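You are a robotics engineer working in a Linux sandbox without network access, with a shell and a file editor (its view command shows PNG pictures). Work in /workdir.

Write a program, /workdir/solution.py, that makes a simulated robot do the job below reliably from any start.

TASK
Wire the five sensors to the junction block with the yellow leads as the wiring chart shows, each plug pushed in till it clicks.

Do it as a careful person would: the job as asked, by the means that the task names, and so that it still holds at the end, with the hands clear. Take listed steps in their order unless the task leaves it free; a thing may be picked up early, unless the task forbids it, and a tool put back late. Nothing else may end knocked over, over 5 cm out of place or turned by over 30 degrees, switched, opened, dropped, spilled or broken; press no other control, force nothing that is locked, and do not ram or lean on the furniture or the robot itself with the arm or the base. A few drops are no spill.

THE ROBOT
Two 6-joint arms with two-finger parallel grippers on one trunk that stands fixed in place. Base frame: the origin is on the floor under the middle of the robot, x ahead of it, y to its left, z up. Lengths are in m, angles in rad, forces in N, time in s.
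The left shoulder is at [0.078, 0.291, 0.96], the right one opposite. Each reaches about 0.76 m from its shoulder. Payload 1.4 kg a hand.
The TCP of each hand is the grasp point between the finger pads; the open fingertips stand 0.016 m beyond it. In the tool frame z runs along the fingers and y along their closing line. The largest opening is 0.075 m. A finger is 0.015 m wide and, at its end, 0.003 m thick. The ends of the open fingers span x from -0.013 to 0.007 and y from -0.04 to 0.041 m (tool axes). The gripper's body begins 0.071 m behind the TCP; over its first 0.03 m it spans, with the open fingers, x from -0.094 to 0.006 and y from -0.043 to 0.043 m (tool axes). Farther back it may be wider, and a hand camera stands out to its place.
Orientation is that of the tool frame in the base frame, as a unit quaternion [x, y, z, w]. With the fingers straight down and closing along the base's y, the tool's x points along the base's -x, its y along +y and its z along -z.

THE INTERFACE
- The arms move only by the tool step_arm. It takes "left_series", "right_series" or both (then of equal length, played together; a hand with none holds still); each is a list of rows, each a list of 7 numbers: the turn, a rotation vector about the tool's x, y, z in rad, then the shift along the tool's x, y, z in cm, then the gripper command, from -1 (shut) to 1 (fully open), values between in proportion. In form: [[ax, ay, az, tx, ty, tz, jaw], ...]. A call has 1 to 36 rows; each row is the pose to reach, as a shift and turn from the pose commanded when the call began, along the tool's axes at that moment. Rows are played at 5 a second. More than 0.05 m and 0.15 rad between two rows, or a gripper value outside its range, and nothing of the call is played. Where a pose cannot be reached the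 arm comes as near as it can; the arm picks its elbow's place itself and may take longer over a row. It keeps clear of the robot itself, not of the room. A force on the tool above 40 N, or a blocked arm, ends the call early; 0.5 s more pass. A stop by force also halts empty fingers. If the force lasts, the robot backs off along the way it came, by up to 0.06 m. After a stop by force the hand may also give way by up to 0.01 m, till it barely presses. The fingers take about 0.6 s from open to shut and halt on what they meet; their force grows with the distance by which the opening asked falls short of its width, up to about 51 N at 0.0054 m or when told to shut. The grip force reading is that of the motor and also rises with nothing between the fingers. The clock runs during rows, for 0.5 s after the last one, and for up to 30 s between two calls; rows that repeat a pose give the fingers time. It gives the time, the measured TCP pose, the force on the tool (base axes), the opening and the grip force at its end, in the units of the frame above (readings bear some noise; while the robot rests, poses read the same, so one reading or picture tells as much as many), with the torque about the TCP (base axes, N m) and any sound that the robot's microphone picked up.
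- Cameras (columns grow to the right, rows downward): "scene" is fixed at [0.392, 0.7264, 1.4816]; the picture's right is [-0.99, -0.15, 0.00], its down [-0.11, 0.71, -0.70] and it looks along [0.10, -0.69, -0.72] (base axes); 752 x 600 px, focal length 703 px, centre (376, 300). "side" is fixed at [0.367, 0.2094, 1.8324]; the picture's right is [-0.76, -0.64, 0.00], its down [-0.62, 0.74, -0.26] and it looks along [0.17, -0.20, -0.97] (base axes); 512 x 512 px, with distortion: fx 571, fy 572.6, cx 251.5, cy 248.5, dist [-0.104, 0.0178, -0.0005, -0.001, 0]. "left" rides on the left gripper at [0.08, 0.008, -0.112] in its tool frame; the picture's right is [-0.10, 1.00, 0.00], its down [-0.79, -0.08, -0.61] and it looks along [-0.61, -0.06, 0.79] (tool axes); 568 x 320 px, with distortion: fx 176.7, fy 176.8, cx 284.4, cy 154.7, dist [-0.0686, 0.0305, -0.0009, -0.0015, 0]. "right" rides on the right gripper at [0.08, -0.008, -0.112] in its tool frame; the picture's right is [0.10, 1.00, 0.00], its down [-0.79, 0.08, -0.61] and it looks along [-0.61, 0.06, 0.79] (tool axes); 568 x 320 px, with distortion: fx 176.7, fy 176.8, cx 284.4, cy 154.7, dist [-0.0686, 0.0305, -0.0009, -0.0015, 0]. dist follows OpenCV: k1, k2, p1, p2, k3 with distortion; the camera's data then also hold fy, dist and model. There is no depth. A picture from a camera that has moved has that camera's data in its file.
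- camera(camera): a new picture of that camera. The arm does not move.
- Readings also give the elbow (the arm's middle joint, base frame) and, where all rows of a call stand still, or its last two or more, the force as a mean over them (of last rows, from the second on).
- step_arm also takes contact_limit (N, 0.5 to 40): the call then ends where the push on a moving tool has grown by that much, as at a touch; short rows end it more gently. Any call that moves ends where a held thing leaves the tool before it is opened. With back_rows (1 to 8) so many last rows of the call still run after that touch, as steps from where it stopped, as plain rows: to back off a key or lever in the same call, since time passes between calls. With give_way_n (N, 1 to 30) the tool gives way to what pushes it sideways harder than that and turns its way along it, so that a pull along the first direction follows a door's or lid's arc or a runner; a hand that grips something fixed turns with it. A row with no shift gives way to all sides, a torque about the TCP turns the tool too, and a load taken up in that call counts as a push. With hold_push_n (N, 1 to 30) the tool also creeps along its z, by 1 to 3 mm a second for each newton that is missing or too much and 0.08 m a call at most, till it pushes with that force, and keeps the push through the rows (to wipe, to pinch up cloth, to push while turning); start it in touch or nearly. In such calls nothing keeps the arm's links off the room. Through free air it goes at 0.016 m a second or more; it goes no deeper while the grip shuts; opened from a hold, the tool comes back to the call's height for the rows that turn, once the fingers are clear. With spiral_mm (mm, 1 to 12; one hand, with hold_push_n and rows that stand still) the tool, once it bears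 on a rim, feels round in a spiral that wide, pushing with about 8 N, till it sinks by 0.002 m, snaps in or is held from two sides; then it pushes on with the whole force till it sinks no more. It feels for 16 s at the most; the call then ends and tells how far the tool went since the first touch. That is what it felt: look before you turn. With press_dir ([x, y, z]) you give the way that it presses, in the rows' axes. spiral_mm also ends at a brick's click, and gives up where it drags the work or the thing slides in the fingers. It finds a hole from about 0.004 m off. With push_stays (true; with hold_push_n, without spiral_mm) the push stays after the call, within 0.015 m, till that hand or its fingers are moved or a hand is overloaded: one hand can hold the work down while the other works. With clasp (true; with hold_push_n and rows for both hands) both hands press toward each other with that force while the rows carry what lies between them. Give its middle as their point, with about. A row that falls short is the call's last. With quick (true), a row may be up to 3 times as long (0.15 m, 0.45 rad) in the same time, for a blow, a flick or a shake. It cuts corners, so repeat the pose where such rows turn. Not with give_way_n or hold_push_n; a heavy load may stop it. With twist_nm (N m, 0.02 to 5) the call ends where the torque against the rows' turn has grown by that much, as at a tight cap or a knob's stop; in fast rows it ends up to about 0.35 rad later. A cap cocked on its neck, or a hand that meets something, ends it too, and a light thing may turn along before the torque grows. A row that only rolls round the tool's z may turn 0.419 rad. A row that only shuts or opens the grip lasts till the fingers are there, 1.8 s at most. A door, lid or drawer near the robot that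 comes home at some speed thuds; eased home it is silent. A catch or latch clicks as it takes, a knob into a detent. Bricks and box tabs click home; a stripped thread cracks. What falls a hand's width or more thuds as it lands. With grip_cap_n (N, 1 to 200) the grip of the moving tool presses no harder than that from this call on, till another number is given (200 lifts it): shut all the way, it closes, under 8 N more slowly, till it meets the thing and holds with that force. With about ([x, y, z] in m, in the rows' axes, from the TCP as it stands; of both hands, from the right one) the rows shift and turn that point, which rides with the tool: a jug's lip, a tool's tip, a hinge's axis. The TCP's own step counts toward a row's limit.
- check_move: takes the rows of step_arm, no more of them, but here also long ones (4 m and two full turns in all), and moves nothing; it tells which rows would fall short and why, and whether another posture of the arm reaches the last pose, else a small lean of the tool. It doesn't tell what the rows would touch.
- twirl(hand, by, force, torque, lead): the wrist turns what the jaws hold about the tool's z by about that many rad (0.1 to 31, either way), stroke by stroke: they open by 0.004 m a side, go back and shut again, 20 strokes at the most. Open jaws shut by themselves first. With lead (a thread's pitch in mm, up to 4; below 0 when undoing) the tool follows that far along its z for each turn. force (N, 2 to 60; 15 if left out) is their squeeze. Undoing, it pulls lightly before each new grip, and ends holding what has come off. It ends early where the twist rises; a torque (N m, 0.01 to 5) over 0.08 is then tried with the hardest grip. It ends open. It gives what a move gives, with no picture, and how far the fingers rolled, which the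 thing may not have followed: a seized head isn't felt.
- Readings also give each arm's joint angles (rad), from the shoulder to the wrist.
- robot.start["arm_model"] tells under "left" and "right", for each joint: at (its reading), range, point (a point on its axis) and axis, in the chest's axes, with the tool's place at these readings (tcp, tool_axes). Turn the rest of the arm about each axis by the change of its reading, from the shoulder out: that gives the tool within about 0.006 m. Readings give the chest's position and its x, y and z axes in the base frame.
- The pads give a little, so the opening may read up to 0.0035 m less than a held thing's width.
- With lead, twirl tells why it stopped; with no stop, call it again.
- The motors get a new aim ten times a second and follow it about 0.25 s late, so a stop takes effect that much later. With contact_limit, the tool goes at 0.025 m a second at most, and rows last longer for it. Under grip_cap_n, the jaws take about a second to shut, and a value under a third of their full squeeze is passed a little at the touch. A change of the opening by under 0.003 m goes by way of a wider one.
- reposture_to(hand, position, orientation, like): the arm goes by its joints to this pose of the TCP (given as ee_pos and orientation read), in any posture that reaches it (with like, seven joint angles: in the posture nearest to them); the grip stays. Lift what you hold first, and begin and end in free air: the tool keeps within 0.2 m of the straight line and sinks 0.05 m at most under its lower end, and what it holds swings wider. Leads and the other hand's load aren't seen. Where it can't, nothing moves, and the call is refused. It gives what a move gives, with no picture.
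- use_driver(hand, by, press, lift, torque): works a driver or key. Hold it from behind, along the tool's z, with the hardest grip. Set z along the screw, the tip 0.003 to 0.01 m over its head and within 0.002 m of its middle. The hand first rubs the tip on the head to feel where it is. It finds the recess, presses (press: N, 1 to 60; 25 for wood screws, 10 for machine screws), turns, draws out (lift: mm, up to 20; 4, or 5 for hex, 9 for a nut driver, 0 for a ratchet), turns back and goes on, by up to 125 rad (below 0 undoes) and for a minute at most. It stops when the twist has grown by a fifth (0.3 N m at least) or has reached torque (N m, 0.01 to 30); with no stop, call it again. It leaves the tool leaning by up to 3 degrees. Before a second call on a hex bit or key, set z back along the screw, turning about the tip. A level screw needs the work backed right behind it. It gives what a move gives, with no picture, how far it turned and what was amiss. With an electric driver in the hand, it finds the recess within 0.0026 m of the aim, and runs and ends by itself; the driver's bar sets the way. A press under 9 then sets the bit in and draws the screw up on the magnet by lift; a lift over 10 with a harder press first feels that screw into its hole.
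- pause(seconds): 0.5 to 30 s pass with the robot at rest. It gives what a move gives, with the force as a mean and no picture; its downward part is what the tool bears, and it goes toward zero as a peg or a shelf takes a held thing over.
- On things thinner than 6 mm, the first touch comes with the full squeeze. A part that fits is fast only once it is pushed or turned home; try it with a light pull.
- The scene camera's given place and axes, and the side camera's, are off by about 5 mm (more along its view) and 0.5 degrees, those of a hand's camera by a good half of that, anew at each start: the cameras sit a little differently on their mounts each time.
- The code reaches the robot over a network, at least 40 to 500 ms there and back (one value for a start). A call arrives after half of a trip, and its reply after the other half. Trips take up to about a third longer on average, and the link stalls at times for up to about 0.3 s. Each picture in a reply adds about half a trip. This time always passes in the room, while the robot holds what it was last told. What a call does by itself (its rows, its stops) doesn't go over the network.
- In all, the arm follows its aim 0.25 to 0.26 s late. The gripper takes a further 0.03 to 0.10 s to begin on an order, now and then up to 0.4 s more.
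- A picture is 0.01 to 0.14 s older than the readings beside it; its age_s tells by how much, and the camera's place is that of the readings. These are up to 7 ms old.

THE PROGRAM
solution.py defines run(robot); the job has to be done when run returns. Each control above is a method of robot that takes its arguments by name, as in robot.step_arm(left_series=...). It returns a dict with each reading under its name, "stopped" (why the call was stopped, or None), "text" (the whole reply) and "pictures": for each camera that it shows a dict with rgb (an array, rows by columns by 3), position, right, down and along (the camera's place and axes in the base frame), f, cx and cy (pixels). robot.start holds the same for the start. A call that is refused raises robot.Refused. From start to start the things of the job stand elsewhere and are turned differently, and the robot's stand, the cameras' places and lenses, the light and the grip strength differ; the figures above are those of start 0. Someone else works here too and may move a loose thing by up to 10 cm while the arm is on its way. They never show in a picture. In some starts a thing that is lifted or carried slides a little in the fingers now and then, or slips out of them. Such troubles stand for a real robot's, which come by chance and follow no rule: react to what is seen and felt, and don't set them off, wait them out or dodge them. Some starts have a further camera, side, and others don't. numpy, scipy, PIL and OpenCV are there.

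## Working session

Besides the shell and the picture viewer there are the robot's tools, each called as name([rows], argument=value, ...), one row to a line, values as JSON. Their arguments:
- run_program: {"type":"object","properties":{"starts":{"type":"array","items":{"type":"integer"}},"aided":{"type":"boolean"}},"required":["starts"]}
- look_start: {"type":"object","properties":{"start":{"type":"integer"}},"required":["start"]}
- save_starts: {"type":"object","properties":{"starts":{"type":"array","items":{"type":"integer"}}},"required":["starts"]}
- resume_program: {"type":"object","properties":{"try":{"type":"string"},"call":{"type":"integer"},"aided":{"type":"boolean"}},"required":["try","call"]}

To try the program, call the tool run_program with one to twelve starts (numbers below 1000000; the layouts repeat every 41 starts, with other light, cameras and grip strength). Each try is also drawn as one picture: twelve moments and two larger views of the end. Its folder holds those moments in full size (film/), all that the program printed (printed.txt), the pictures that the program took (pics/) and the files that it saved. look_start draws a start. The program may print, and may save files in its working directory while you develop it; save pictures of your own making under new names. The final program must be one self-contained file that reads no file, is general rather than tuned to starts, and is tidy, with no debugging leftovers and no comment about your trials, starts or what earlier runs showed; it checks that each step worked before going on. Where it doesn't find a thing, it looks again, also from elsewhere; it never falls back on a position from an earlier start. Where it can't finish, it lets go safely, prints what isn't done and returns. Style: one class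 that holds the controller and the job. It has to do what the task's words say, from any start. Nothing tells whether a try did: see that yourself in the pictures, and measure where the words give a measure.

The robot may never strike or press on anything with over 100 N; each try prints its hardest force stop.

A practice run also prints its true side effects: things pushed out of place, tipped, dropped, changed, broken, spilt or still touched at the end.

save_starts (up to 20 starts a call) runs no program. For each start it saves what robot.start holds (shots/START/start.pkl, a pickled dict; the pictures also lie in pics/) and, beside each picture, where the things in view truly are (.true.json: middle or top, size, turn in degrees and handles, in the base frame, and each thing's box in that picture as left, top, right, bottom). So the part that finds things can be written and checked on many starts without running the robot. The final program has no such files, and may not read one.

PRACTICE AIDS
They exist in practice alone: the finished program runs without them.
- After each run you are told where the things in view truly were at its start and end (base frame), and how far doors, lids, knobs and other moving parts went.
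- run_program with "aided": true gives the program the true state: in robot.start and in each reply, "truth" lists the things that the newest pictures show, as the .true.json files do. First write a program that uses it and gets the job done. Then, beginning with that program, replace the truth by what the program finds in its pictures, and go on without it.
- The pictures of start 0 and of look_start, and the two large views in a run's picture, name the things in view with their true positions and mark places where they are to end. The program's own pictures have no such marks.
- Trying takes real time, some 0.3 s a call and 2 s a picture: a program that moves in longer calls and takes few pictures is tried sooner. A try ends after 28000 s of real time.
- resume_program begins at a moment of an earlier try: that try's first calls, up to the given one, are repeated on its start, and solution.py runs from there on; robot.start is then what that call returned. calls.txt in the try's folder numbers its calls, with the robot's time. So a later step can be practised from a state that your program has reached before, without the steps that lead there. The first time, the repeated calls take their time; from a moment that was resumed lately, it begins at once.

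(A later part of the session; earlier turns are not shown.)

```bash
cd /workdir; cat src/45_held.py src/50_hand.py
```

```text
    @staticmethod
    def plug_edges():
        """Points on a plug's edges: along, facing, across, normal ahead and across, two weights.

        The first weight counts a step from black to lighter, the second a step of any kind.
        """
        rows = [(along, radius * np.cos(angle), radius * np.sin(angle), 1, 0, *weights)
                for along, radius, angles, weights in (
                    (19, 5.8, np.linspace(-0.9, 0.9, 7), (2, 0)),
                    (10, 6.3, (-1, -0.8, -0.6, 0.6, 0.8, 1), (0, 1)), (0, 1, (-0.5, 0.5), (0, 1)))
                for angle in angles]
        rows += [(along, 0, side * radius, 0, side, *weights)
                 for begin, end, radius, weights in ((20, 30, 5.8, (1, 0)), (11, 19, 6.3, (0, 1)))
                 for along in range(begin, end, 2) for side in (1, -1)]
        return (np.array(rows) * [MM, MM, MM, MM, MM, 1, 1]).T

    def held_score(self, view, tips, ways):
        """How well the edges of plugs, given in the tool's frame, match a hand's view."""
        along, facing, across, ahead, outward, lighter, other = self.plug_edges()[:, :, None]
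        eye = self.camera_in_hand(view)
        tips, ways = tips[:, None], ways[:, None]
        rays = unit(tips - eye[:3, 3])
        sides = unit(np.cross(ways, rays))
        points = tips - along * ways + facing * np.cross(ways, sides) + across * sides
        normals = ahead * np.cross(rays, sides) + outward * sides
        image = np.tanh(view.rgb / np.median(view.rgb[95:130, 255:315, 1])).astype(np.float32)
        step = (sample(image, project(view, points + normals, eye))
                - sample(image, project(view, points - normals, eye)))
        return (lighter * step + other * np.abs(step)).mean((1, 2))

    def touch(self, hand, point, normal):
        """The surface on which a hand bears just now, in its tool's frame; None if unseen."""
        view = self.look(hand, fix=False)
        found = self.register(view, np.diag([0.003] * 3 + [0.012] * 3) ** 2)
        if not found:
            return None
        frame = self.camera_in_hand(view) @ np.linalg.inv(view.pose @ nudge(found[0]))
        return Record(point=apply(frame, point), normal=frame[:3, :3] @ normal)

    def see_held(self, views, held, surface=None):
        """How the plug lies in the fingers, by views of it and by a surface that it touched."""
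        def plugs(offsets):
            along, side, across, angle = offsets.T[..., None]
            ways = turn(angle * [0, 1, 0]) @ held.way
            pinches = held.pinch + side * [0, 1, 0] + across * np.cross([0, 1, 0], ways)
            return pinches, pinches + (np.linalg.norm(held.tip - held.pinch) + along) * ways, ways

        def score(offsets):
            _, tips, ways = plugs(offsets)
            misfit = 0.5 * np.log1p((offsets / [0.003, 0.002, 0.002, 0.12]) ** 2).sum(1)
            if surface:
                cosine = ways @ surface.normal
                sine = np.sqrt(1 - cosine ** 2)
                clear = (tips - surface.point) @ surface.normal - np.maximum(
                    PIN_RADIUS * sine, PIN * cosine + PLUG_RADIUS * sine)
                misfit += 2 * np.log1p((clear / 0.0012) ** 2)
            return np.mean([self.held_score(view, tips, ways) for view in views], 0) - 0.02 * misfit

        offsets, match = self.climb(score, [0.007, 0.002, 0.004, 0.6 if surface else 0.2], 6000)
        (pinch,), (tip,), (way,) = plugs(offsets[None])
        return Record(pinch=pinch, tip=tip, way=way, match=match)

    # ------------------------------------------------------------- picking a plug

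    def grip_pose(self, plug, style):
        """The pose that grips a lying plug with the fingertips down, and how it is then held."""
        heading = turn(style.yaw * UP) @ plug.way
        rotation = turn(style.lean * heading) @ axes(
            heading * np.sin(style.tilt) - UP * np.cos(style.tilt), heading)
        point = plug.waist + (WAIST - style.back) * plug.way
        corners = np.vstack([(FINGER[:3] + [0, style.radius + MM, MM]) * [1, side, 1]
                             for side in (1, -1)]) @ rotation.T + point
        pinch = np.array([0, 0, ((corners[:, 2] - self.ground(corners)) / rotation[2, 2]).max()])
        way = rotation.T @ heading * np.sign(np.cos(style.yaw))
        return (pose(rotation, point - rotation @ pinch),
                Record(pinch=pinch, way=way, tip=pinch + style.back * way))

    @staticmethod
    def styles(kind, tries=0):
        """Ways to grip, the best first: a plug to plug it in or to shift it, or a cable."""
        yaws, leans = np.array([0, 0.25, -0.25]), np.array([0, 0.13, -0.13, 0.26, -0.26])
        tilts, best, back = (0.35, 0.25, 0.12), (0.35, 0.12)[tries % 2], GRIP - 0.003 * (tries % 2)
        if kind != "plug":
            yaws = np.add.outer([0, np.pi], np.r_[yaws, 0.5, -0.5, 0.75, -0.75]).ravel()
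            tilts, best, back = (0.4, 0, -0.3, -0.55, -0.8), 0, (WAIST, 0.017, 0.038)[tries % 3]
            leans = np.r_[leans, 0.38, -0.38] if kind == "shift" else leans[:3]
        return sorted((Record(yaw=yaw, tilt=tilt, lean=lean, back=back,
                              radius=CABLE_RADIUS if kind == "cable" else PLUG_RADIUS,
                              cost=1.5 * abs(np.sin(yaw)) + 1.5 * abs(lean) + abs(tilt - best))
                       for yaw, tilt, lean in itertools.product(yaws, tilts, leans)),
                      key=lambda style: style.cost)

    def plan_grip(self, hand, plug, styles):
        """The first of these ways to grip that has room, or None."""
        for style in styles:
            tool, held = self.grip_pose(plug, style)
            if held.pinch[2] < 0.0152 and all(
                    self.room(hand, shifted(tool, up * UP)) > 0.003 for up in (0, 0.03)):
                return style
        return None

    def opening(self, hand):
        return self.reading[hand + "_opening"]

    def holds_plug(self, hand):
        return 0.011 < self.opening(hand) < 0.0142

    def pick(self, hand, plug, style):
        """Grip a lying plug, guided by the hand's camera; how it is held, or None."""
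        def goal(height):
            return shifted(self.grip_pose(plug, style)[0], height * UP)

        self.jaw[hand] = (AJAR + 0.016 * abs(np.sin(style.yaw))) / abs(np.cos(style.yaw))
        if not self.travel(hand, goal(0.06)):
            return None
        for height, reach, swing in ((0.02, 0.02, 0.5), (0.013, 0.006, 0.2)):
            plug = self.fit_plug(self.look(hand), plug.waist, plug.way, reach, swing)
            self.p('pick fit', plug.waist, plug.way, plug.match)  #DEV
            if plug.match < 0.25 or self.room(hand, goal(0)) < -0.002:
                return None
            self.glide(hand, goal(height))
        self.settle(hand, goal(0.013), np.zeros(3), (0.0015, 0.0015, 0.004))
        self.glide(hand, goal(-0.002), 0.004)
        self.p('landed', *self.err(hand, goal(0)), self.force(hand))  #DEV
        self.set_jaw(hand, PINCH, rows=6, grip_cap_n=GENTLE)
        self.p('gentle', self.opening(hand), *self.err(hand, goal(0)))  #DEV
        if self.opening(hand) > 0.0142 and abs(np.sin(style.yaw)) < 0.3:
            # Another cable lies against the plug: grip again just above it.
            self.set_jaw(hand, AJAR)
            self.glide(hand, shifted(self.tool(hand), 0.003 * UP))
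            self.set_jaw(hand, PINCH, rows=6)
            self.p('gentle again', self.opening(hand), *self.err(hand, goal(0)))  #DEV
        self.set_jaw(hand, PINCH, rows=3, grip_cap_n=FIRM)
        self.p('shut', self.opening(hand), self.reading[hand + '_gripper_force'], *self.err(hand, goal(0)))  #DEV
        if not self.holds_plug(hand):
            self.let_go(hand)
            return None
        held = self.grip_pose(plug, style)[1]
        held.tip = held.tip + held.way * ((goal(0) - self.tool(hand))[:3, 3] @ plug.way)
        self.glide(hand, goal(0.03), 0.01)
        return held

    def lay_down(self, hand, held, goal, height, anchor):
        """Put what the hand holds on the table, in a pose as for gripping it there."""
        goal = shifted(goal, max(self.table + 0.004 - apply(goal, held.tip)[2], MM) * UP)
        if self.travel(hand, shifted(goal, 0.025 * UP), height, anchor):
            self.glide(hand, goal, 0.008)
        self.let_go(hand)

    def let_go(self, hand):
        self.glide(hand, self.tool(hand), urge=1)
        self.set_jaw(hand, max(AJAR, self.opening(hand) + 0.01), rows=3)
        self.glide(hand, shifted(self.tool(hand), 0.03 * UP), 0.01)

    # ------------------------------------------------- turning a plug and plugging it in

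    def holding(self, held, tip, azimuth, slant=0.0):
        """The tool's pose with a held plug's tip here and its tail slanting away by so much."""
        out = turn(azimuth * UP) @ self.plate[:3, 0]
        tilt = self.angle(held) - slant
        rotation = axes(out * np.sin(tilt) - UP * np.cos(tilt), -out)
        return pose(rotation, tip - rotation @ held.tip)

    @staticmethod
    def angle(held):
        """The angle between a held plug and the fingers."""
        return np.arctan2(held.way[0], held.way[2])

    @staticmethod
    def turned(held, angle):
        """The held plug once it has turned in the fingers to this angle."""
        way = np.array([np.sin(angle), 0, np.cos(angle)])
        return Record(pinch=held.pinch, way=way,
                      tip=held.pinch + way * np.linalg.norm(held.tip - held.pinch))

    def plan_seat(self, hand, held, socket):
        """The best azimuth from which to plug in, or None."""
        mouth, options = apply(self.plate, SOCKETS[socket]), []
        for azimuth in np.arange(-1.6, 1.61, 0.2):
            tool = self.holding(held, mouth, azimuth)
            room = min(self.room(hand, shifted(tool, -PIN * UP), -15 * UP, held.tip),
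                       self.room(hand, shifted(tool, 0.03 * UP)))
            if room > 0.002:
                options.append(Record(azimuth=azimuth,
                                      cost=0.5 * abs(azimuth) + 100 * max(0.012 - room, 0)))
        return min(options, key=lambda option: option.cost, default=None)

    def pivot_pose(self, held, plan, slant):
        """The pose in which the held plug touches the wall at this slant."""
        clear = max(PIN_RADIUS * np.cos(slant), PLUG_RADIUS * np.cos(slant) - PIN * np.sin(slant))
        return self.holding(self.turned(held, plan.angle + slant),
                            plan.spot + clear * self.plate[:3, 0], plan.azimuth, slant)

    def plan_pivot(self, hand, held, socket, origin):
        """Where and how far to turn a held plug so that it can go into this socket, or None."""
        plans, origin = [], self.on_plate(origin)
        for angle in (0.6, 0.48, 0.38, 0.28, 0.18):
            seat = self.plan_seat(hand, self.turned(held, angle + 0.05), socket)
            for place, azimuth in itertools.product(SOCKETS, (0, 0.25, -0.25) if seat else ()):
                crowd = sum(np.exp(-((place[1] - SOCKETS[s, 1]) / 0.08) ** 2) for s in self.seated)
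                detour = abs(place[1] - origin[1]) + 1.2 * abs(place[1] - SOCKETS[socket, 1])
                spot = apply(self.plate, [0.02 - place[0], place[1], place[2] - 0.019])
                plans.append(Record(spot=spot, azimuth=azimuth, angle=angle,
                                    cost=seat.cost + abs(angle - 0.4) + 0.5 * crowd + detour
                                    + 2 * abs(azimuth)))
        for plan in sorted(plans, key=lambda plan: plan.cost):
            if all(self.room(hand, self.pivot_pose(held, plan, slant), -3 * self.plate[:3, 0],
                             held.tip) > 0.002 for slant in (self.angle(held) - plan.angle, 0.1)):
                return plan
        return None

    def pivot(self, hand, held, plan, anchor):
        """Stand the plug upright in a light grip by pressing it against a wall; how it is held."""
        out, slant = turn(plan.azimuth * UP) @ self.plate[:3, 0], self.angle(held) - plan.angle
        start = self.pivot_pose(held, plan, slant)
        if not self.travel(hand, shifted(start, 0.012 * out + 0.01 * UP), CRUISE, anchor):
            return None
        self.look(hand)
        if not self.holds_plug(hand):
            return None
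        self.settle(hand, shifted(start, 0.003 * out), held.tip, (0.004, 0.004, 0.002), 2)
        self.set_jaw(hand, PINCH, rows=4, grip_cap_n=LIGHT)
        slants = np.linspace(0, 1.2, 13)
        reaches = [apply(self.pivot_pose(held, plan, s), held.pinch) @ out for s in slants]
        push = 0.8
        while slant > 0.06 and push < 6 and self.holds_plug(hand):
            if not self.glide(hand, self.pivot_pose(held, plan, max(slant - 0.3, 0)), 0.003,
                              -push * out, held.tip):
                break
            slant = np.interp(apply(self.tool(hand), held.pinch) @ out, reaches, slants)
            self.p('pivot', push, slant, self.opening(hand), self.reading[hand + '_gripper_force'])  #DEV
            push += 0.5
        self.set_jaw(hand, 0 if self.holds_plug(hand) else PINCH, rows=3, grip_cap_n=FIRM)
        self.glide(hand, shifted(self.tool(hand), 0.006 * out), 0.01)
        return self.turned(held, plan.angle + slant) if self.holds_plug(hand) else None

    def press(self, hand, held, rotation, force):
        """Push the held plug down where it stands; how high its tip then is."""
        goal = pose(rotation, apply(self.tool(hand), held.tip) - rotation @ held.tip)
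        self.glide(hand, goal, 0.002, -force * UP, held.tip, urge=1)
        self.p('press', force, np.round(1000 * (apply(self.tool(hand), held.tip) - self.mouth), 1), self.force(hand))  #DEV
        return apply(self.tool(hand), held.tip)[2]

    def push_home(self, hand, held, tool):
        """Lower the plug from over its socket, push it in and rock it; True once it clicks."""
        heard, top = len(self.sounds), apply(tool, held.tip)[2]
        self.settle(hand, shifted(tool, 0.004 * UP), held.tip, (0.001, 0.001, 0.002))
        self.glide(hand, shifted(tool, -0.002 * UP), 0.002, urge=1)
        self.look(hand, False); self.report(hand, held, 'touch')  #DEV
        side = tool[:3, 1]
        for force, nod, roll in ((4, 0, 0), (9, 0, 0), (15, 0, 0), (16, 0.12, 0), (16, -0.12, 0),
                                 (17, 0, 0.1), (17, 0, -0.1), (20, 0, 0)):
            rock = turn(nod * side + roll * np.cross(side, UP))
            depth = top - self.press(hand, held, rock @ tool[:3, :3], force)
            if "snap" in self.sounds[heard:]:
                return True
            if force == 15 and depth < 0.005:
                break
        self.look(hand, False); self.report(hand, held, 'failed')  #DEV
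        self.press(hand, held, tool[:3, :3], 1)
        return "snap" in self.sounds[heard:]

    def seat(self, hand, held, socket, anchor):
        """Feel with the tip beside the socket where the plug is, then plug it in; True if so."""
        mouth = apply(self.plate, SOCKETS[socket])
        beside = mouth - 0.011 * self.plate[:3, 0]
        self.mouth = mouth  #DEV
        for ahead, aside in ((0, 0), (0, 0), (2, 0), (-2, 0), (0, 2), (0, -2)):
            plan = self.angle(held) < 0.9 and self.plan_seat(hand, held, socket)
            if not plan:
                break
            tool = self.holding(held, beside, plan.azimuth)
            near = np.linalg.norm((tool - self.tool(hand))[:2, 3]) < 0.065
            if not self.travel(hand, shifted(tool, 0.015 * UP), 0 if near else CRUISE, anchor):
                break
            view = self.look(hand)
            if not self.holds_plug(hand):
                break
            self.report(hand, held, 'over')  #DEV
            self.glide(hand, shifted(tool, -0.002 * UP), 0.005)
            self.glide(hand, shifted(tool, -0.003 * UP), 0.005, -2 * UP, held.tip)
            surface = self.touch(hand, mouth, UP)
            held = self.see_held([view], held, surface)
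            self.report(hand, held, 'felt' if surface else 'unfelt')  #DEV
            side = tool[:3, 1]
            tool = self.holding(held, mouth + (ahead * np.cross(side, UP) + aside * side) * MM,
                                plan.azimuth)
            self.glide(hand, shifted(self.tool(hand), 0.006 * UP))
            if self.angle(held) < 0.9 and self.glide(hand, shifted(tool, 0.007 * UP)):
                self.look(hand)
                if self.push_home(hand, held, tool):
                    return True
                self.glide(hand, shifted(tool, 0.015 * UP), 0.005)
        return False
```

```bash
cd /workdir; cat src/70_job.py; cat dev/ed.py dev/lg.sh dev/pv.py dev/sv.py dev/mont.py
```

```text
    # ----------------------------------------------------------------------- the job

    def calibrate(self, hand, views):
        """Look at the plate from three poses, so that the arm's errors become known."""
        side = HANDS[hand]
        out = max(0.0, 0.33 - self.plate[0, 3])
        for place, z, x in (((out, 0.16 * side, 0.14), (0.3, 0, -1), (-1, 0, 0)),
                            ((out / 2, 0.14 * side, 0.09), (0.3, 0.1 * side, -1), (0, side, 0)),
                            ((out, 0.14 * side, 0.12), (0.7, -0.3 * side, -1), (-1, 0, 0))):
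            self.travel(hand, pose(axes(z, x), apply(self.plate, place)), 0.1)
            views.append(self.look(hand))
            self.p('calibrate', hand, views[-1].fixed, np.round(views[-1].support))  #DEV
        done = sum(view.fixed for view in views) >= 2 and self.fix_fingers(views)
        self.park(hand)
        return done

    def prepare(self):
        """Find the plate and calibrate both arms."""
        views = {hand: [self.view_of(hand, self.robot.start["pictures"][hand])] for hand in HANDS}
        for hand in HANDS:
            self.relax(hand)
            self.park(hand)
            views[hand].append(self.look(hand, fix=False))
        if not self.find_plate(self.look("scene")):
            return False
        return all([self.calibrate(hand, views[hand]) for hand in HANDS])

    def plan_plug(self, plug, socket, tries):
        """The hand and grip that take a lying plug to a socket, or None."""
        options = []
        for hand in HANDS:
            style = self.plan_grip(hand, plug, self.styles("plug", tries))
            plan = style and self.plan_pivot(hand, self.grip_pose(plug, style)[1], socket, plug.waist)
            if plan:
                across = max(0, -HANDS[hand] * apply(self.plate, SOCKETS[socket])[1])
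                options.append(Record(hand=hand, style=style, cost=style.cost + plan.cost + 3 * across))
        return min(options, key=lambda option: option.cost, default=None)

    def plug_in(self, plug, socket, option, anchor):
        hand = option.hand
        held = self.pick(hand, plug, option.style)
        if not held:
            return False
        self.report(hand, held, 'lifted')  #DEV
        held = self.see_held([self.look(hand)], held)
        self.report(hand, held, 'seen')  #DEV
        plan = self.plan_pivot(hand, held, socket, plug.waist)
        self.p('pivot plan', plan)  #DEV
        upright = plan and self.pivot(hand, held, plan, anchor)
        if upright and self.seat(hand, upright, socket, anchor):
            self.seated.add(socket)
        if socket in self.seated or self.opening(hand) < 0.01:
            self.let_go(hand)
        else:
            self.lay_down(hand, upright or held, self.grip_pose(plug, option.style)[0], CRUISE, anchor)
        return socket in self.seated

    def clutter(self, view, plugs):
        """How much lies on the table around each of these places for a plug."""
        around = np.array(list(itertools.product(np.arange(-0.04, 0.031, 0.005),
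                                                 np.arange(-0.024, 0.025, 0.003))))
        points = [plug.waist + around @ [plug.way, np.cross(UP, plug.way)] for plug in plugs]
        maps = sample(self.lead_maps(view), project(view, points), 1.0)
        return (maps[..., CABLE] + maps[..., BLACK]).mean(1)

    def plan_shift(self, plug, socket, other, view, tries):
        """A hand and a rough grip to move a plug, and a place from which it can be plugged in."""
        plain = self.styles("plug")[0]
        places = [Record(waist=apply(self.plate, [x, y, TABLE_Z * MM + PLUG_RADIUS]),
                         way=turn(angle * UP) @ self.plate[:3, 0])
                  for x in (0.085, 0.11, 0.14, 0.17) for y in np.arange(-0.36, 0.41, 0.04)
                  for angle in np.radians(np.arange(75, 286, 15))]
        places = [place for place in places if np.linalg.norm(place.waist - other) < 0.9 * LEAD
                  or np.linalg.norm(place.waist - other) < np.linalg.norm(plug.waist - other)]
        held = self.grip_pose(places[0], plain)[1]
        able = [hand for hand in HANDS if self.plan_pivot(hand, held, socket, plug.waist)]
        styles = {hand: self.plan_grip(hand, plug, self.styles("shift", tries)) for hand in HANDS}
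        movers = sorted((hand for hand in HANDS if styles[hand]), key=lambda h: styles[h].cost)
        for place, clutter in zip(places, self.clutter(view, places)):
            place.cost = (4 * np.linalg.norm(place.waist - plug.waist) + 10 * clutter
                          - 0.3 * place.way @ (plug.way + unit(place.waist - other)))
        for place in sorted(places, key=lambda place: place.cost)[:600 * bool(movers)]:
            askew = [Record(waist=place.waist, way=turn(a * UP) @ place.way) for a in (0.3, -0.3)]
            if not any(all(self.room(hand, self.grip_pose(p, plain)[0]) > 0.005 for p in askew)
                       for hand in able):
                continue
            for hand in movers:
                style = Record(**{**vars(styles[hand]), "lean": 0,
                                  "yaw": np.pi * round(styles[hand].yaw / np.pi)})
                goal = self.grip_pose(place, style)[0]
                if self.room(hand, goal) > 0.004:
                    return Record(hand=hand, style=styles[hand], goal=goal, place=place)
        return None

    def shift(self, plug, plan, anchor):
        """Take a plug to a better place on the table."""
        held = self.pick(plan.hand, plug, plan.style)
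        if held:
            self.lay_down(plan.hand, held, plan.goal, 0.02, anchor)
def sub(f,a,b):
    f='/workdir/'+(f if '.' in f else __import__('glob').glob(f'src/{f}*',root_dir='/workdir')[0]); s=open(f).read(); assert a in s,(f,a); open(f,'w').write(s.replace(a,b))
def cut(f,a,b,new):
    f='/workdir/'+(f if '.' in f else __import__('glob').glob(f'src/{f}*',root_dir='/workdir')[0]); s=open(f).read(); i=s.index(a); j=s.index(b,i+1) if b else len(s); open(f,'w').write(s[:i]+new+s[j:])
#!/bin/bash
# lg.sh run_start from to
r=$(printf "%03d_start%s" ${1%_*} ${1#*_})
awk -v a=$2 -v b=$3 '{n=substr($1,2)+0; if(n>=a&&n<=b){$2="";print}}' /workdir/runs/$r/out.txt | grep -vE "${4:-CHECKPOINT}" | cut -c1-${5:-140}
import sys; sys.path.insert(0,'/workdir/dev')
from vis import *
# pv.py cols radius run:calls ...   (radius 0 = whole picture)
ims=[]; r0=int(sys.argv[2])
for r in sys.argv[3:]:
    r,_,sel=r.partition(':'); sel=eval(sel)
    for l in load(r):
        if int(l['tag'].split()[0]) in sel: ims.append(lab(crop(l['pic']['rgb'],(285,125),r=r0,z=max(1,135//r0)) if r0 else l['pic']['rgb'],r+' '+l['tag']))
mont(ims,int(sys.argv[1]))
import sys; sys.path.insert(0,'/workdir/dev')
from vis import *
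# montage of survey pictures, cropped to the work area
ims=[]
for r in sys.argv[3:]:
    r,_,sel=r.partition(':'); L=[l for l in load(r) if l['cam']==sys.argv[1] and l['plate'] is not None]; w=W(0)
    if sel: L=[L[i] for i in eval(sel)]
    for l in L:
        v=V(w,l); p=project(v,apply(w.plate,[(x,y,z) for x in(-0.08,0.27) for y in(-0.38,0.42) for z in(-0.03,0.05)])); a=np.maximum(p.min(0),0).astype(int); b=p.max(0).astype(int)
        ims.append(lab(l['pic']['rgb'][a[1]:b[1],a[0]:b[0]],r+' '+l['tag']))
mont(ims,int(sys.argv[2]),w=min(1900//int(sys.argv[2]),700))
import sys,pickle,cv2,numpy as np,glob
def last(): return sorted(glob.glob('/workdir/runs/*'),key=lambda s:int(s.split('/')[-1].split('_')[0]))[-1]
def rundir(n): return last() if n in('l',None) else (glob.glob(f'/workdir/runs/{int(n):03d}_*')[0] if '_' not in str(n) else '/workdir/runs/%03d_start%s'%(int(n.split('_')[0]),n.split('_')[1]))
def load(n=None): return pickle.load(open(rundir(n)+'/log.pkl','rb'))
def mont(ims,cols,out='/workdir/tmp/m.png',w=None):
    if w: ims=[cv2.resize(i,(w,int(i.shape[0]*w/i.shape[1])),interpolation=cv2.INTER_CUBIC if w>i.shape[1] else cv2.INTER_AREA) for i in ims]
    ims=[i if i.ndim==3 else np.dstack([i]*3) for i in ims]
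    W=max(i.shape[1] for i in ims); rows=[]
    for k in range(0,len(ims),cols):
        ch=ims[k:k+cols]; H=max(i.shape[0] for i in ch); r=np.zeros((H,W*cols,3),np.uint8)
        for j,i in enumerate(ch): r[:i.shape[0],j*W:j*W+i.shape[1]]=np.clip(i,0,255)
        rows.append(r)
    cv2.imwrite(out,np.vstack(rows)[...,::-1])
def lab(im,t):
    im=np.ascontiguousarray(im).copy(); cv2.putText(im,str(t),(3,13),0,0.45,(0,0,0),3); cv2.putText(im,str(t),(3,13),0,0.45,(0,255,255),1); return im
if __name__=='__main__':
    L=load(sys.argv[1]); idx=eval(sys.argv[2]) if len(sys.argv)>2 and sys.argv[2]!='all' else range(len(L))
    mont([lab(L[i]['pic']['rgb'],f"{i} {L[i]['cam']} {L[i]['tag']}") for i in idx],int(sys.argv[3]) if len(sys.argv)>3 else 3,w=int(sys.argv[4]) if len(sys.argv)>4 else None)
```

```bash
cd /workdir; for s in 2 7 12 18 5; do echo == $s; grep -E 'PLUG|SHIFT|>>|failed|felt|shut|Trace|Error' runs/023_start$s/out.txt | cut -c1-130 | tail -28; done
```

```text
== 2
[388 620s] shut 0.0133 36.3 [ 1.6 -3.2  1.4] [-0.5 -0.8 -0.1]
[407 651s] felt est [11.3 -0.4 50.7] 14 0.43 tilt 8 err [-0.7  0.6 -0.8] tilt 1 at [ -8. 302.  30.]
[417 661s] failed est [11.3 -0.4 50.7] 14 0.43 tilt 0 err [-0.9 -1.1 -0.9] tilt 8 at [  0. 305.  29.]
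[424 669s] felt est [ 2.5 -0.6 52.2] 1 0.37 tilt 12 err [ 3.7 -0.6 -1.4] tilt 9 at [-10. 305.  30.]
[434 679s] failed est [ 2.5 -0.6 52.2] 1 0.37 tilt 0 err [ 5.4 -1.7 -2.8] tilt 21 at [ -5. 305.  29.]
[441 687s] felt est [11.4 -0.6 49.1] 10 0.26 tilt 9 err [-0.5 -0.7  0.7] tilt 22 at [-14. 304.  29.]
[454 701s]    >> step_arm heard: snap
[460 712s] PLUG 2 [ 0.1421  0.4078 -0.0255] [0.3275 0.9449 0.    ] 0.007 ('left', (0.0), 0.35, (0.0))
[465 729s] PLUG 2 [ 0.1419  0.4075 -0.0255] [0.3465 0.9381 0.    ] 0.007 ('left', (0.25), 0.12, (0.0))
[473 746s] shut 0.0122 32.5 [-3.7  1.3 -0.3] [-0.1  0.4  0.2]
[492 778s] felt est [16.4 -0.5 42.9] 23 0.32 tilt 0 err [-1.4 -0.1  0.1] tilt 3 at [-13.  -2.  22.]
[504 790s]    >> step_arm heard: snap
[510 802s] PLUG 9 [ 0.2415 -0.114  -0.0255] [ 0.3198 -0.9475  0.    ] 0.007 None
[510 802s] SHIFT ('right', (0.25), 0, (0.38), ([ 0.14  , -0.28  , -0.0255]), ([ 0.253 , -0.9675,  0.    ]))
[520 824s] shut 0.0129 54.2 [ 0.2 -0.6 -2.6] [ 0.3 -0.3  0.3]
[529 841s] PLUG 9 [ 0.143  -0.2614 -0.0255] [ 0.056  -0.9984  0.    ] 0.007 ('right', (0.0), 0.12, (0.0))
[539 860s] shut 0.0122 33.3 [-0.5  0.9 -0.6] [0.1 0.  0. ]
[556 886s]    >> step_arm stopped in row 2 (right hand): the held thing left the tool; the commanded pose is now the measured one
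[565 899s] PLUG 9 [ 0.0889 -0.275  -0.0255] [-0.7915 -0.6112  0.    ] 0.007 False
[565 899s] SHIFT ('right', (0.0), 0, (0.0), ([ 0.085 , -0.36  , -0.0255]), ([-0.2647, -0.9643,  0.    ]))
[573 914s] shut 0.0122 32.9 [-2.4 -2.1 -1.1] [-0.1  0.5 -0.4]
[582 930s] PLUG 9 [ 0.0937 -0.334  -0.0255] [-0.5353 -0.8447  0.    ] 0.007 ('right', (0.0), 0.12, (0.0))
[590 945s] shut 0.0129 53.6 [-2.4 -0.9 -0.6] [0.  0.4 0.2]
[608 972s] felt est [ 8.1 -0.5 41.6] 22 0.34 tilt 2 err [-1.   0.7  2. ] tilt 28 at [   4. -275.   28.]
[626 993s] failed est [ 8.1 -0.5 41.6] 22 0.34 tilt 0 err [-1.8  0.3 -3.5] tilt 64 at [  12. -275.   19.]
[633 1002s] felt est [16.5  0.5 30.1] 49 0.39 tilt 29 err [ 3.4 -1.1  3.5] tilt 66 at [ -18. -275.   24.]
[645 1017s] failed est [16.5  0.5 30.1] 49 0.39 tilt 1 err [-2.7 -1.6  3. ] tilt 36 at [   4. -275.   26.]
[652 1027s] unfelt est [18.5 -0.4 28.1] 54 0.3 tilt 4 err [1.5 1.3 3.3] tilt 36 at [  -8. -276.   26.]
== 7
[479 716s] felt est [ 6.6 -0.  40. ] 13 0.36 tilt 1 err [-0.8 -0.2 -0.5] tilt 9 at [  -9. -186.   30.]
[489 725s] failed est [ 6.6 -0.  40. ] 13 0.36 tilt 0 err [-2.5 -0.1 -0. ] tilt 9 at [   1. -187.   29.]
[496 732s] felt est [10.1 -0.  38.5] 21 0.23 tilt 8 err [-1.9 -0.2  0.1] tilt 9 at [  -8. -186.   30.]
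[507 743s]    >> step_arm heard: snap
[513 754s] PLUG 3 [ 0.1619 -0.2617 -0.0255] [-0.0005 -1.      0.    ] 0.007 ('right', (0.0), 0.35, (0.0))
[523 772s] shut 0.0124 32.2 [-1.2 -1.3 -0.9] [-0.5  0.4  0.1]
[539 800s] felt est [15.1 -0.7 40.5] 28 0.3 tilt 0 err [-2.3  0.   1. ] tilt 10 at [ -9. -44.  22.]
[550 810s]    >> step_arm heard: snap
[556 824s] PLUG 6 [ 0.1774  0.1219 -0.0255] [0.0225 0.9997 0.    ] 0.007 ('left', (0.0), 0.35, (0.0))
[564 840s] shut 0.0124 30.5 [-2.2  1.2  2.3] [ 0.4 -0.   0.1]
[582 868s] felt est [ 3.8  0.1 44.7] 0 0.45 tilt 20 err [-1.1 -1.3  0.5] tilt 19 at [ -5. 234.  29.]
[599 888s] failed est [ 3.8  0.1 44.7] 0 0.45 tilt 0 err [  5.8   0.6 -14.4] tilt 95 at [  9. 235.  15.]
[606 897s] felt est [-14.2   1.6  38.3] -29 0.24 tilt 29 err [12.4 -2.  -9.1] tilt 95 at [-17. 235.  37.]
[622 918s] failed est [-14.2   1.6  38.3] -29 0.24 tilt 0 
[629 929s] felt est [ 4.3  0.5 38.9] -4 0.2 tilt 24 err [ 3.8 -0.2 -6.9] tilt 123 at [-12. 234.  37.]
[647 951s] failed est [ 4.3  0.5 38.9] -4 0.2 tilt 1 err [ 3.7 -0.1 -9.3] tilt 99 at [ -3. 234.  17.]
[654 960s] felt est [-7.3 -0.2 33.6] -18 0.23 tilt 14 err [10.6  0.2 -2.2] tilt 99 at [-13. 235.  33.]
[672 981s] failed est [-7.3 -0.2 33.6] -18 0.23 tilt 0 err [12.3  0.3 -4.1] tilt 113 at [ -5. 235.  20.]
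[679 991s] felt est [-19.2   0.2  22.1] -47 0.18 tilt 29 err [11.9  0.8  3.8] tilt 113 at [-18. 236.  29.]
[689 1004s]    >> step_arm stopped in row 4 (left hand): the force on the tool passed its limit at 43 N (the readings are from aft
[695 1015s] failed est [-19.2   0.2  22.1] -47 0.18 tilt 1 err [19.6 -0.8  3.4] tilt 130 at [-14. 237.  25.]
[705 1041s] PLUG 6 [ 0.2739  0.1879 -0.0255] [ 0.9362 -0.3515  0.    ] 0.012 None
[705 1041s] SHIFT ('left', (3.141592653589793), -0.3, (0.0), ([ 0.17  ,  0.28  , -0.0255]), ([-0.,  1.,  0.]))
[710 1052s] PLUG 6 [ 0.2739  0.1879 -0.0255] [ 0.9378 -0.3472  0.    ] 0.012 False
[710 1052s] SHIFT ('left', (3.141592653589793), -0.3, (0.0), ([ 0.17  ,  0.28  , -0.0255]), ([-0.,  1.,  0.]))
[717 1065s] PLUG 6 [ 0.2741  0.1843 -0.0255] [ 0.9694 -0.2455  0.    ] 0.012 None
[717 1065s] SHIFT ('left', (3.141592653589793), -0.3, (0.0), ([ 0.17  ,  0.28  , -0.0255]), ([-0.,  1.,  0.]))
[725 1081s] shut 0.0124 33.7 [2.  1.  0.5] [-0.1 -0.4  0.5]
== 12
[23 50s] PLUG 0 [ 0.058  -0.3445 -0.0255] [-0.0166 -0.9999  0.    ] 0.007 None
[23 50s] SHIFT ('right', (0.0), 0, (0.0), ([ 0.085 , -0.24  , -0.0255]), ([-0.7107, -0.7035,  0.    ]))
[32 68s] shut 0.0123 39.7 [-2.  -1.2 -3.1] [-0.   0.2 -0.2]
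[41 83s] PLUG 0 [ 0.0862 -0.2564 -0.0255] [-0.5996 -0.8003  0.    ] 0.007 ('left', (0.0), 0.12, (0.0))
[52 102s] shut 0.0123 37.9 [-2.3  2.1 -3. ] [ 0.5  0.3 -0.1]
[79 148s] PLUG 0 [ 0.0848 -0.2622 -0.0255] [-0.6873 -0.7263  0.    ] 0.007 False
[79 148s] SHIFT ('left', (0.0), 0, (0.0), ([ 0.085 , -0.2   , -0.0255]), ([-0.7107, -0.7035,  0.    ]))
[88 165s] shut 0.0121 39.9 [-1.5  1.2 -1.6] [0.3 0.5 0.2]
[97 180s] PLUG 0 [ 0.0791 -0.2084 -0.0255] [-0.8414 -0.5405  0.    ] 0.007 ('left', (0.0), 0.12, (0.0))
[108 199s] shut 0.0123 39.5 [-0.4  0.5 -2.1] [-0.   0.5 -0.1]
[132 234s] felt est [ 4.6  0.6 40.5] 3 0.23 tilt 7 err [-8.6 -1.2  1.3] tilt 10 at [-4. 84. 22.]
[145 246s] failed est [ 4.6  0.6 40.5] 3 0.23 tilt 0 err [-8.  -0.9  1.1] tilt 17 at [ 8. 84. 21.]
[152 253s] felt est [ 5.1  0.1 40.3] 5 0.27 tilt 2 err [-8.1 -1.1  1.3] tilt 19 at [-5. 83. 21.]
[162 262s] failed est [ 5.1  0.1 40.3] 5 0.27 tilt 0 err [-9.  -0.2  0.6] tilt 17 at [ 9. 84. 21.]
[169 270s] felt est [ 7.3  0.1 39.2] 10 0.3 tilt 5 err [-8.2 -1.4  1.8] tilt 17 at [-3. 83. 21.]
[182 282s] failed est [ 7.3  0.1 39.2] 10 0.3 tilt 0 err [-8.9 -1.8  1.4] tilt 12 at [11. 83. 21.]
[189 290s] felt est [ 4.3  0.2 39.2] 2 0.27 tilt 8 err [-8.4 -1.3  1.4] tilt 12 at [-3. 83. 22.]
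[202 302s] failed est [ 4.3  0.2 39.2] 2 0.27 tilt 0 err [-7.6 -0.1  1.6] tilt 20 at [ 6. 84. 18.]
[209 310s] felt est [ 3.9 -0.  39.5] 1 0.34 tilt 1 err [-8.4 -1.7  0.8] tilt 20 at [-3. 82. 21.]
[221 321s] failed est [ 3.9 -0.  39.5] 1 0.34 tilt 0 err [-8.3 -0.5  1.3] tilt 21 at [ 7. 84. 18.]
[228 329s] felt est [ 2.7 -0.2 39.4] -1 0.36 tilt 2 err [-8.  -1.3  1.1] tilt 21 at [-3. 82. 21.]
[241 341s] failed est [ 2.7 -0.2 39.4] -1 0.36 tilt 0 err [-6.6 -0.9  0.7] tilt 23 at [ 7. 84. 18.]
== 18
[252 377s] felt est [ 9.9 -0.  43.4] 11 0.31 tilt 0 err [-0.6 -0.4  2.9] tilt 31 at [  -9. -186.   27.]
[263 388s] failed est [ 9.9 -0.  43.4] 11 0.31 tilt 0 err [-1.6 -0.2  1.6] tilt 32 at [   4. -185.   27.]
[270 396s] felt est [ 0.1  0.  44.6] -11 0.32 tilt 23 err [0.8 0.  1.2] tilt 32 at [ -10. -186.   27.]
[288 420s] failed est [ 0.1  0.  44.6] -11 0.32 tilt 1 err [ 6.3  0.6 -2.2] tilt 70 at [   2. -187.   18.]
[295 429s] felt est [ 2.8  0.2 38.2] -12 0.24 tilt 1 err [ 0.3 -1.2  5.7] tilt 69 at [ -12. -186.   25.]
[311 450s] failed est [ 2.8  0.2 38.2] -12 0.24 tilt 1 err [3.8 0.7 2.9] tilt 73 at [   1. -185.   18.]
[318 460s] felt est [ 6.1 -0.1 31.1] -13 0.25 tilt 1 err [-2.   0.9 12.5] tilt 73 at [ -10. -185.   18.]
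[328 470s] failed est [ 6.1 -0.1 31.1] -13 0.25 tilt 0 err [-0.1  0.4  9.6] tilt 75 at [   1. -187.   18.]
[338 495s] PLUG 8 [ 0.178  -0.1167 -0.0255] [ 0.291  -0.9567  0.    ] 0.007 ('right', (0.0), 0.12, (0.0))
[346 513s] shut 0.013 56.9 [0.3 0.1 0.3] [-0.4 -0.2 -0.3]
[356 529s]    >> step_arm stopped in row 4 (right hand): the held thing left the tool; the commanded pose is now the measured one
[365 542s] PLUG 8 [ 0.066  -0.1936 -0.0255] [-0.6296 -0.7769  0.    ] 0.007 False
[365 542s] SHIFT ('right', (0.0), 0, (0.0), ([ 0.085 , -0.24  , -0.0255]), ([-0.2534, -0.9674,  0.    ]))
[374 558s] shut 0.0126 56.5 [-2.9  0.3  0.5] [0.1 0.3 0.2]
[383 574s] PLUG 8 [ 0.0831 -0.2242 -0.0255] [-0.3294 -0.9442  0.    ] 0.007 ('right', (0.0), 0.12, (0.0))
[391 590s] shut 0.013 56.0 [0.3 0.  1.2] [ 0.2  0.2 -0.2]
[408 615s] felt est [ 2.3 -1.  50.1] 2 0.38 tilt 20 err [-0.4  0.5 -0.9] tilt 17 at [  -3. -186.   29.]
[423 635s] failed est [ 2.3 -1.  50.1] 2 0.38 tilt 1 err [ 7.   2.2 -9.8] tilt 77 at [   7. -187.   17.]
[430 644s] felt est [-5.  1. 45.] -14 0.24 tilt 16 err [ 9.3  0.4 -3.8] tilt 77 at [ -19. -183.   33.]
[446 665s] failed est [-5.  1. 45.] -14 0.24 tilt 1 err [11.6  0.3 -5.4] tilt 93 at [  -4. -189.   15.]
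[453 675s] felt est [-0.9  1.1 41. ] -14 0.22 tilt 0 err [5.9 0.9 1.2] tilt 93 at [ -15. -185.   31.]
[468 695s] failed est [-0.9  1.1 41. ] -14 0.22 tilt 0 err [ 8.1 -0.2 -0.8] tilt 93 at [   1. -188.   15.]
[475 705s] felt est [ 1.8  0.5 33.3] -14 0.25 tilt 1 err [1.8 0.2 8.3] tilt 92 at [ -13. -185.   23.]
[490 724s] failed est [ 1.8  0.5 33.3] -14 0.25 tilt 1 err [4.7 0.9 6. ] tilt 93 at [  -2. -185.   15.]
[497 734s] felt est [ 4.4 -0.2 29. ] -14 0.25 tilt 0 err [-0.8 -0.4 12.8] tilt 93 at [ -10. -186.   18.]
[512 754s] failed est [ 4.4 -0.2 29. ] -14 0.25 tilt 1 err [ 3.   1.9 10.7] tilt 94 at [  -3. -184.   15.]
[519 763s] felt est [ 5.6  0.  26.7] -14 0.26 tilt 1 err [-1.7  0.3 15.4] tilt 93 at [ -11. -184.   15.]
[532 778s] failed est [ 5.6  0.  26.7] -14 0.26 tilt 0 err [ 1.   0.1 13.6] tilt 94 at [  -0. -187.   15.]
== 5
[340 463s] failed est [13.2 -0.5 47. ] 22 0.34 tilt 1 err [-5.4  1.  -0.2] tilt 15 at [   6. -185.   24.]
[347 471s] felt est [ 6.3 -0.2 50.3] 9 0.46 tilt 12 err [-0.7  0.6 -0.3] tilt 11 at [  -7. -185.   30.]
[358 481s] failed est [ 6.3 -0.2 50.3] 9 0.46 tilt 0 err [-2.  -0.1 -0.2] tilt 23 at [   2. -185.   28.]
[365 489s] felt est [ 7.7  0.1 49.1] 11 0.34 tilt 2 err [-0.9  0.7  0.9] tilt 23 at [ -10. -185.   29.]
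[378 501s] failed est [ 7.7  0.1 49.1] 11 0.34 tilt 0 err [-3.4 -1.7  1. ] tilt 22 at [   5. -187.   28.]
[385 509s] felt est [ 7.3 -0.1 48.9] 10 0.37 tilt 0 err [-1.8 -0.5  1.1] tilt 22 at [  -7. -187.   29.]
[397 520s] failed est [ 7.3 -0.1 48.9] 10 0.37 tilt 0 err [-1.9 -0.2  0.8] tilt 23 at [   1. -187.   28.]
[404 527s] felt est [ 7.5  0.  48.8] 11 0.34 tilt 0 err [-1.5  0.3  2.1] tilt 23 at [  -7. -186.   28.]
[417 539s] failed est [ 7.5  0.  48.8] 11 0.34 tilt 0 err [-1.1  0.3  1.1] tilt 23 at [   2. -184.   28.]
[424 547s] felt est [ 7.5  0.1 48.5] 11 0.32 tilt 0 err [-1.1  0.2  2. ] tilt 24 at [ -10. -186.   28.]
[437 559s] failed est [ 7.5  0.1 48.5] 11 0.32 tilt 0 err [-2.  -0.4  1.3] tilt 24 at [   3. -188.   28.]
[447 578s] PLUG 8 [ 0.1175 -0.2585 -0.0255] [-0.1968 -0.9804  0.    ] 0.008 False
[447 578s] SHIFT ('right', (0.0), 0, (0.13), ([ 0.085 , -0.28  , -0.0255]), ([-0.2548,  0.967 ,  0.    ]))
[456 594s] shut 0.0127 50.0 [ 2.3  0.2 -0.3] [-0.4 -0.6  0.6]
[465 612s] PLUG 8 [ 0.0669 -0.2966 -0.0255] [-0.9944 -0.1057  0.    ] 0.008 ('right', (0.0), 0.12, (0.0))
[477 630s] shut 0.0122 52.1 [-1.7 -2.9  0.1] [-0.5  0.2  0. ]
[497 659s] felt est [ 9.1 -0.  39.6] 21 0.32 tilt 1 err [-2.3 -0.   1.3] tilt 14 at [  -4. -185.   30.]
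[510 671s] failed est [ 9.1 -0.  39.6] 21 0.32 tilt 0 err [-3.5  0.5  1. ] tilt 14 at [   2. -187.   29.]
[517 678s] felt est [ 3.7 -0.1 41.5] 10 0.27 tilt 11 err [0.4 0.9 0.5] tilt 15 at [  -9. -185.   29.]
[530 690s] failed est [ 3.7 -0.1 41.5] 10 0.27 tilt 0 err [-1.4 -0.7  0.4] tilt 25 at [  -1. -188.   28.]
[537 698s] felt est [ 5.4  0.4 40.3] 11 0.22 tilt 1 err [-0.8  0.8  1.9] tilt 26 at [ -10. -185.   28.]
[550 711s] failed est [ 5.4  0.4 40.3] 11 0.22 tilt 0 err [-2.6 -0.2  1. ] tilt 24 at [   5. -187.   28.]
[557 718s] felt est [ 5.8  0.3 40.1] 12 0.22 tilt 1 err [-2.1 -0.4  2.2] tilt 25 at [  -8. -187.   28.]
[569 730s] failed est [ 5.8  0.3 40.1] 12 0.22 tilt 0 err [-3.4 -0.9  1.2] tilt 24 at [   1. -187.   28.]
[576 737s] felt est [ 6.1  0.4 40.2] 12 0.22 tilt 0 err [-1.6 -0.4  1.8] tilt 24 at [  -8. -186.   28.]
[588 748s] failed est [ 6.1  0.4 40.2] 12 0.22 tilt 0 err [-3.5 -1.   1.8] tilt 24 at [   3. -184.   28.]
[595 756s] felt est [ 5.2  0.2 40.2] 11 0.23 tilt 1 err [0.1 1.5 1.7] tilt 24 at [  -7. -184.   28.]
[608 768s] failed est [ 5.2  0.2 40.2] 11 0.23 tilt 0 err [-2.1 -1.   1.7] tilt 25 at [   0. -190.   28.]
```

```bash
cd /workdir; cat dev/vis.py; cat dev/t4.py; dev/lg.sh 18_18 0 0 2>/dev/null; dev/lg.sh 23_18 215 290; python3 dev/pv.py 5 45 '23_18:range(228,290)'
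```

```text
import sys; sys.path.insert(0,'/workdir/dev')
from wiring import *; from mont import *; import time
np.set_printoptions(precision=4,suppress=True,linewidth=170)
def W(i=0): return Wiring(Record(start=pickle.load(open(f'/workdir/shots/{i}/start.pkl','rb'))))
def V(w,l):
    w.plate=l['plate']; w.error=l['error']; w.reading=l['r']
    if w.plate is not None: w.table=w.plate[2,3]+TABLE_Z*MM
    return Record(rgb=l['pic']['rgb'].astype(np.float32),**{k:v for k,v in l['view'].items() if k!='maps'})
def outline(v,tip,way):
    b=unit(np.cross(way,tip-v.pose[:3,3])); P=[]
    for a,e,r,_ in PLUG: P+=[(a,r),(e,r)]
    P=np.array(P+[(a,-r) for a,r in P[::-1]])*MM
    return project(v,tip-P[:,:1]*way+P[:,1:]*b)
def crop(img,c,polys=(),r=45,z=4,pts=()):
    x0,y0=int(c[0])-r,int(c[1])-r
    im=cv2.warpAffine(np.clip(img,0,255).astype(np.uint8),np.array([[z,0,-x0*z],[0,z,-y0*z]],float),(2*r*z,2*r*z),flags=cv2.INTER_CUBIC)
    for k,p in enumerate(polys): cv2.polylines(im,[np.round((p-[x0,y0])*z*16).astype(np.int32)],True,[(255,0,255),(0,255,255),(0,255,0)][k%3],1,cv2.LINE_AA,4)
    for p in pts: cv2.circle(im,tuple(np.round((p-[x0,y0])*z).astype(int).tolist()),2,(255,0,0),-1)
    return im
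import sys; sys.path.insert(0,'/workdir/dev')
from vis import *
from lab import true_plate
for r in sys.argv[1:]:
    L=load(r); w=W(0)
    for l in L:
        h=l['cam']
        if h in HANDS and abs(l['view']['opening']-0.0124)<0.001 and l['view']['fixed']:
            v=V(w,l); T=v.pose@np.linalg.inv(w.camera_in_hand(v)); M=np.linalg.inv(T)@w.plate@np.linalg.inv(true_plate(w.plate))
            P=[(apply(M,t['centre']),t['tilt']) for t in l['truth'] if t['name']=='sensor plug']; P=[p for p in P if np.linalg.norm(p[0])<0.04]
            if not P: continue
            c,tilt=P[0]; phi=np.radians(tilt)+np.arctan2(-T[2,0],-T[2,2]); way=np.array([np.sin(phi),0,np.cos(phi)])
            tip=c+0.0225*way; ray=unit(tip-w.camera_in_hand(v)[:3,3]); up=np.cross([0,1,0],ray)
            o,m=w.climb(lambda o: w.held_score(v,tip+o[:,:1]*up+o[:,1:2]*[0,1,0]+o[:,2:]*ray*0,way+0*o),np.array([0.006,0.004,0.001]))
            print(r,l['tag'],round(np.degrees(phi)),np.round(c*1000,1),'seen-true',np.round(o[:2]*1000,1),round(m,2))
[215  over est [13.5 0.4 41.2] 23 0 tilt 0 err [ 0.3 -1.2 4. ] tilt 19 at [ -6. -187. 41.]
[218  felt est [ 9.1 -0.2 45.1] 12 0.37 tilt 11 err [-0.3 1.8 -0.1] tilt 19 at [ -8. -185. 29.]
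[224  touch est [ 9.1 -0.2 45.1] 12 0.37 tilt 0 err [ 1.1 -1.1 1.7] tilt 30 at [ -0. -186. 27.]
[225  press 4 [-1.4 -0.5 -1.6] [2.2 1. 4.5]
[226  press 9 [-2. -0.5 -2.2] [ 1.7 -0.7 6.9]
[227  press 15 [-2.4 -1.3 -3.2] [ 3. 0.5 13.4]
[228  failed est [ 9.1 -0.2 45.1] 12 0.37 tilt 0 err [-0.4 0.2 0.4] tilt 30 at [ -0. -186. 27.]
[229  press 1 [-1. -0.5 -1.4] [-0.3 0.4 1.8]
[232  over est [ 9.1 -0.2 45.1] 12 0.37 tilt 1 err [ 0.8 -0.5 1.5] tilt 32 at [ -11. -188. 41.]
[235  felt est [ 9.8 -0.3 43.7] 12 0.28 tilt 0 err [-0.1 1.2 2.4] tilt 31 at [ -11. -184. 27.]
[241  touch est [ 9.8 -0.3 43.7] 12 0.28 tilt 0 err [0.5 0.7 3.1] tilt 31 at [ 2. -184. 27.]
[242  press 4 [-0.4 0.1 -0.5] [1.6 1.1 4.3]
[243  press 9 [-1. 0.2 -1. ] [3.6 0. 9.4]
[244  press 15 [-1.5 -0.2 -1.9] [ 2.4 1. 14.2]
[245  failed est [ 9.8 -0.3 43.7] 12 0.28 tilt 0 err [-1.1 0.3 1.8] tilt 31 at [ 2. -185. 27.]
[246  press 1 [-0.3 0.5 -0.2] [2.2 0.4 3. ]
[249  over est [ 9.8 -0.3 43.7] 12 0.28 tilt 1 err [0.1 0.3 3.1] tilt 32 at [ -10. -187. 40.]
[252  felt est [ 9.9 -0. 43.4] 11 0.31 tilt 0 err [-0.6 -0.4 2.9] tilt 31 at [ -9. -186. 27.]
[259  touch est [ 9.9 -0. 43.4] 11 0.31 tilt 0 err [-0.1 -0.7 3.2] tilt 32 at [ 4. -185. 27.]
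[260  press 4 [ 1. 0.6 -0.4] [ 2.5 -0.3 4.1]
[261  press 9 [ 0.6 0. -1.3] [-0.5 0.2 9.4]
[262  press 15 [ 0. 0.1 -2.2] [ 0.1 0.1 14.2]
[263  failed est [ 9.9 -0. 43.4] 11 0.31 tilt 0 err [-1.6 -0.2 1.6] tilt 32 at [ 4. -185. 27.]
[264  press 1 [ 1.5 0.1 -0.3] [-0.3 0.4 4. ]
[267  over est [ 9.9 -0. 43.4] 11 0.31 tilt 1 err [-0.1 -0.5 3.1] tilt 33 at [ -9. -188. 40.]
[270  felt est [ 0.1 0. 44.6] -11 0.32 tilt 23 err [0.8 0. 1.2] tilt 32 at [ -10. -186. 27.]
[279  touch est [ 0.1 0. 44.6] -11 0.32 tilt 0 err [ 2.3 -1. 2.4] tilt 55 at [ -3. -186. 27.]
[280  press 4 [ 0.5 -0.8 -6. ] [-0.2 -0.2 -0.2]
[281  press 9 [ 2. -1.7 -8.2] [-1.6 0.1 7.9]
[282  press 15 [ 4. -1.9 -11.3] [-0.8 0.4 10.9]
[283  press 16 [ 3.6 -2.2 -14. ] [-1. 0.3 14.5]
[284  press 16 [ 6.7 -1. -12.8] [ 3.7 0.8 14.7]
[285  press 17 [ 5.9 -1.4 -15.1] [-2. 1. 14.8]
[286  press 17 [ 5.2 -1.9 -15.5] [-0.7 -0.1 14.8]
[287  press 20 [ 5.7 -2.8 -15.9] [ 2.9 1.5 16.8]
[288  failed est [ 0.1 0. 44.6] -11 0.32 tilt 1 err [ 6.3 0.6 -2.2] tilt 70 at [ 2. -187. 18.]
[289  press 1 [ 3.9 -2. -12.9] [ 2.6 -0.8 1.4]
```

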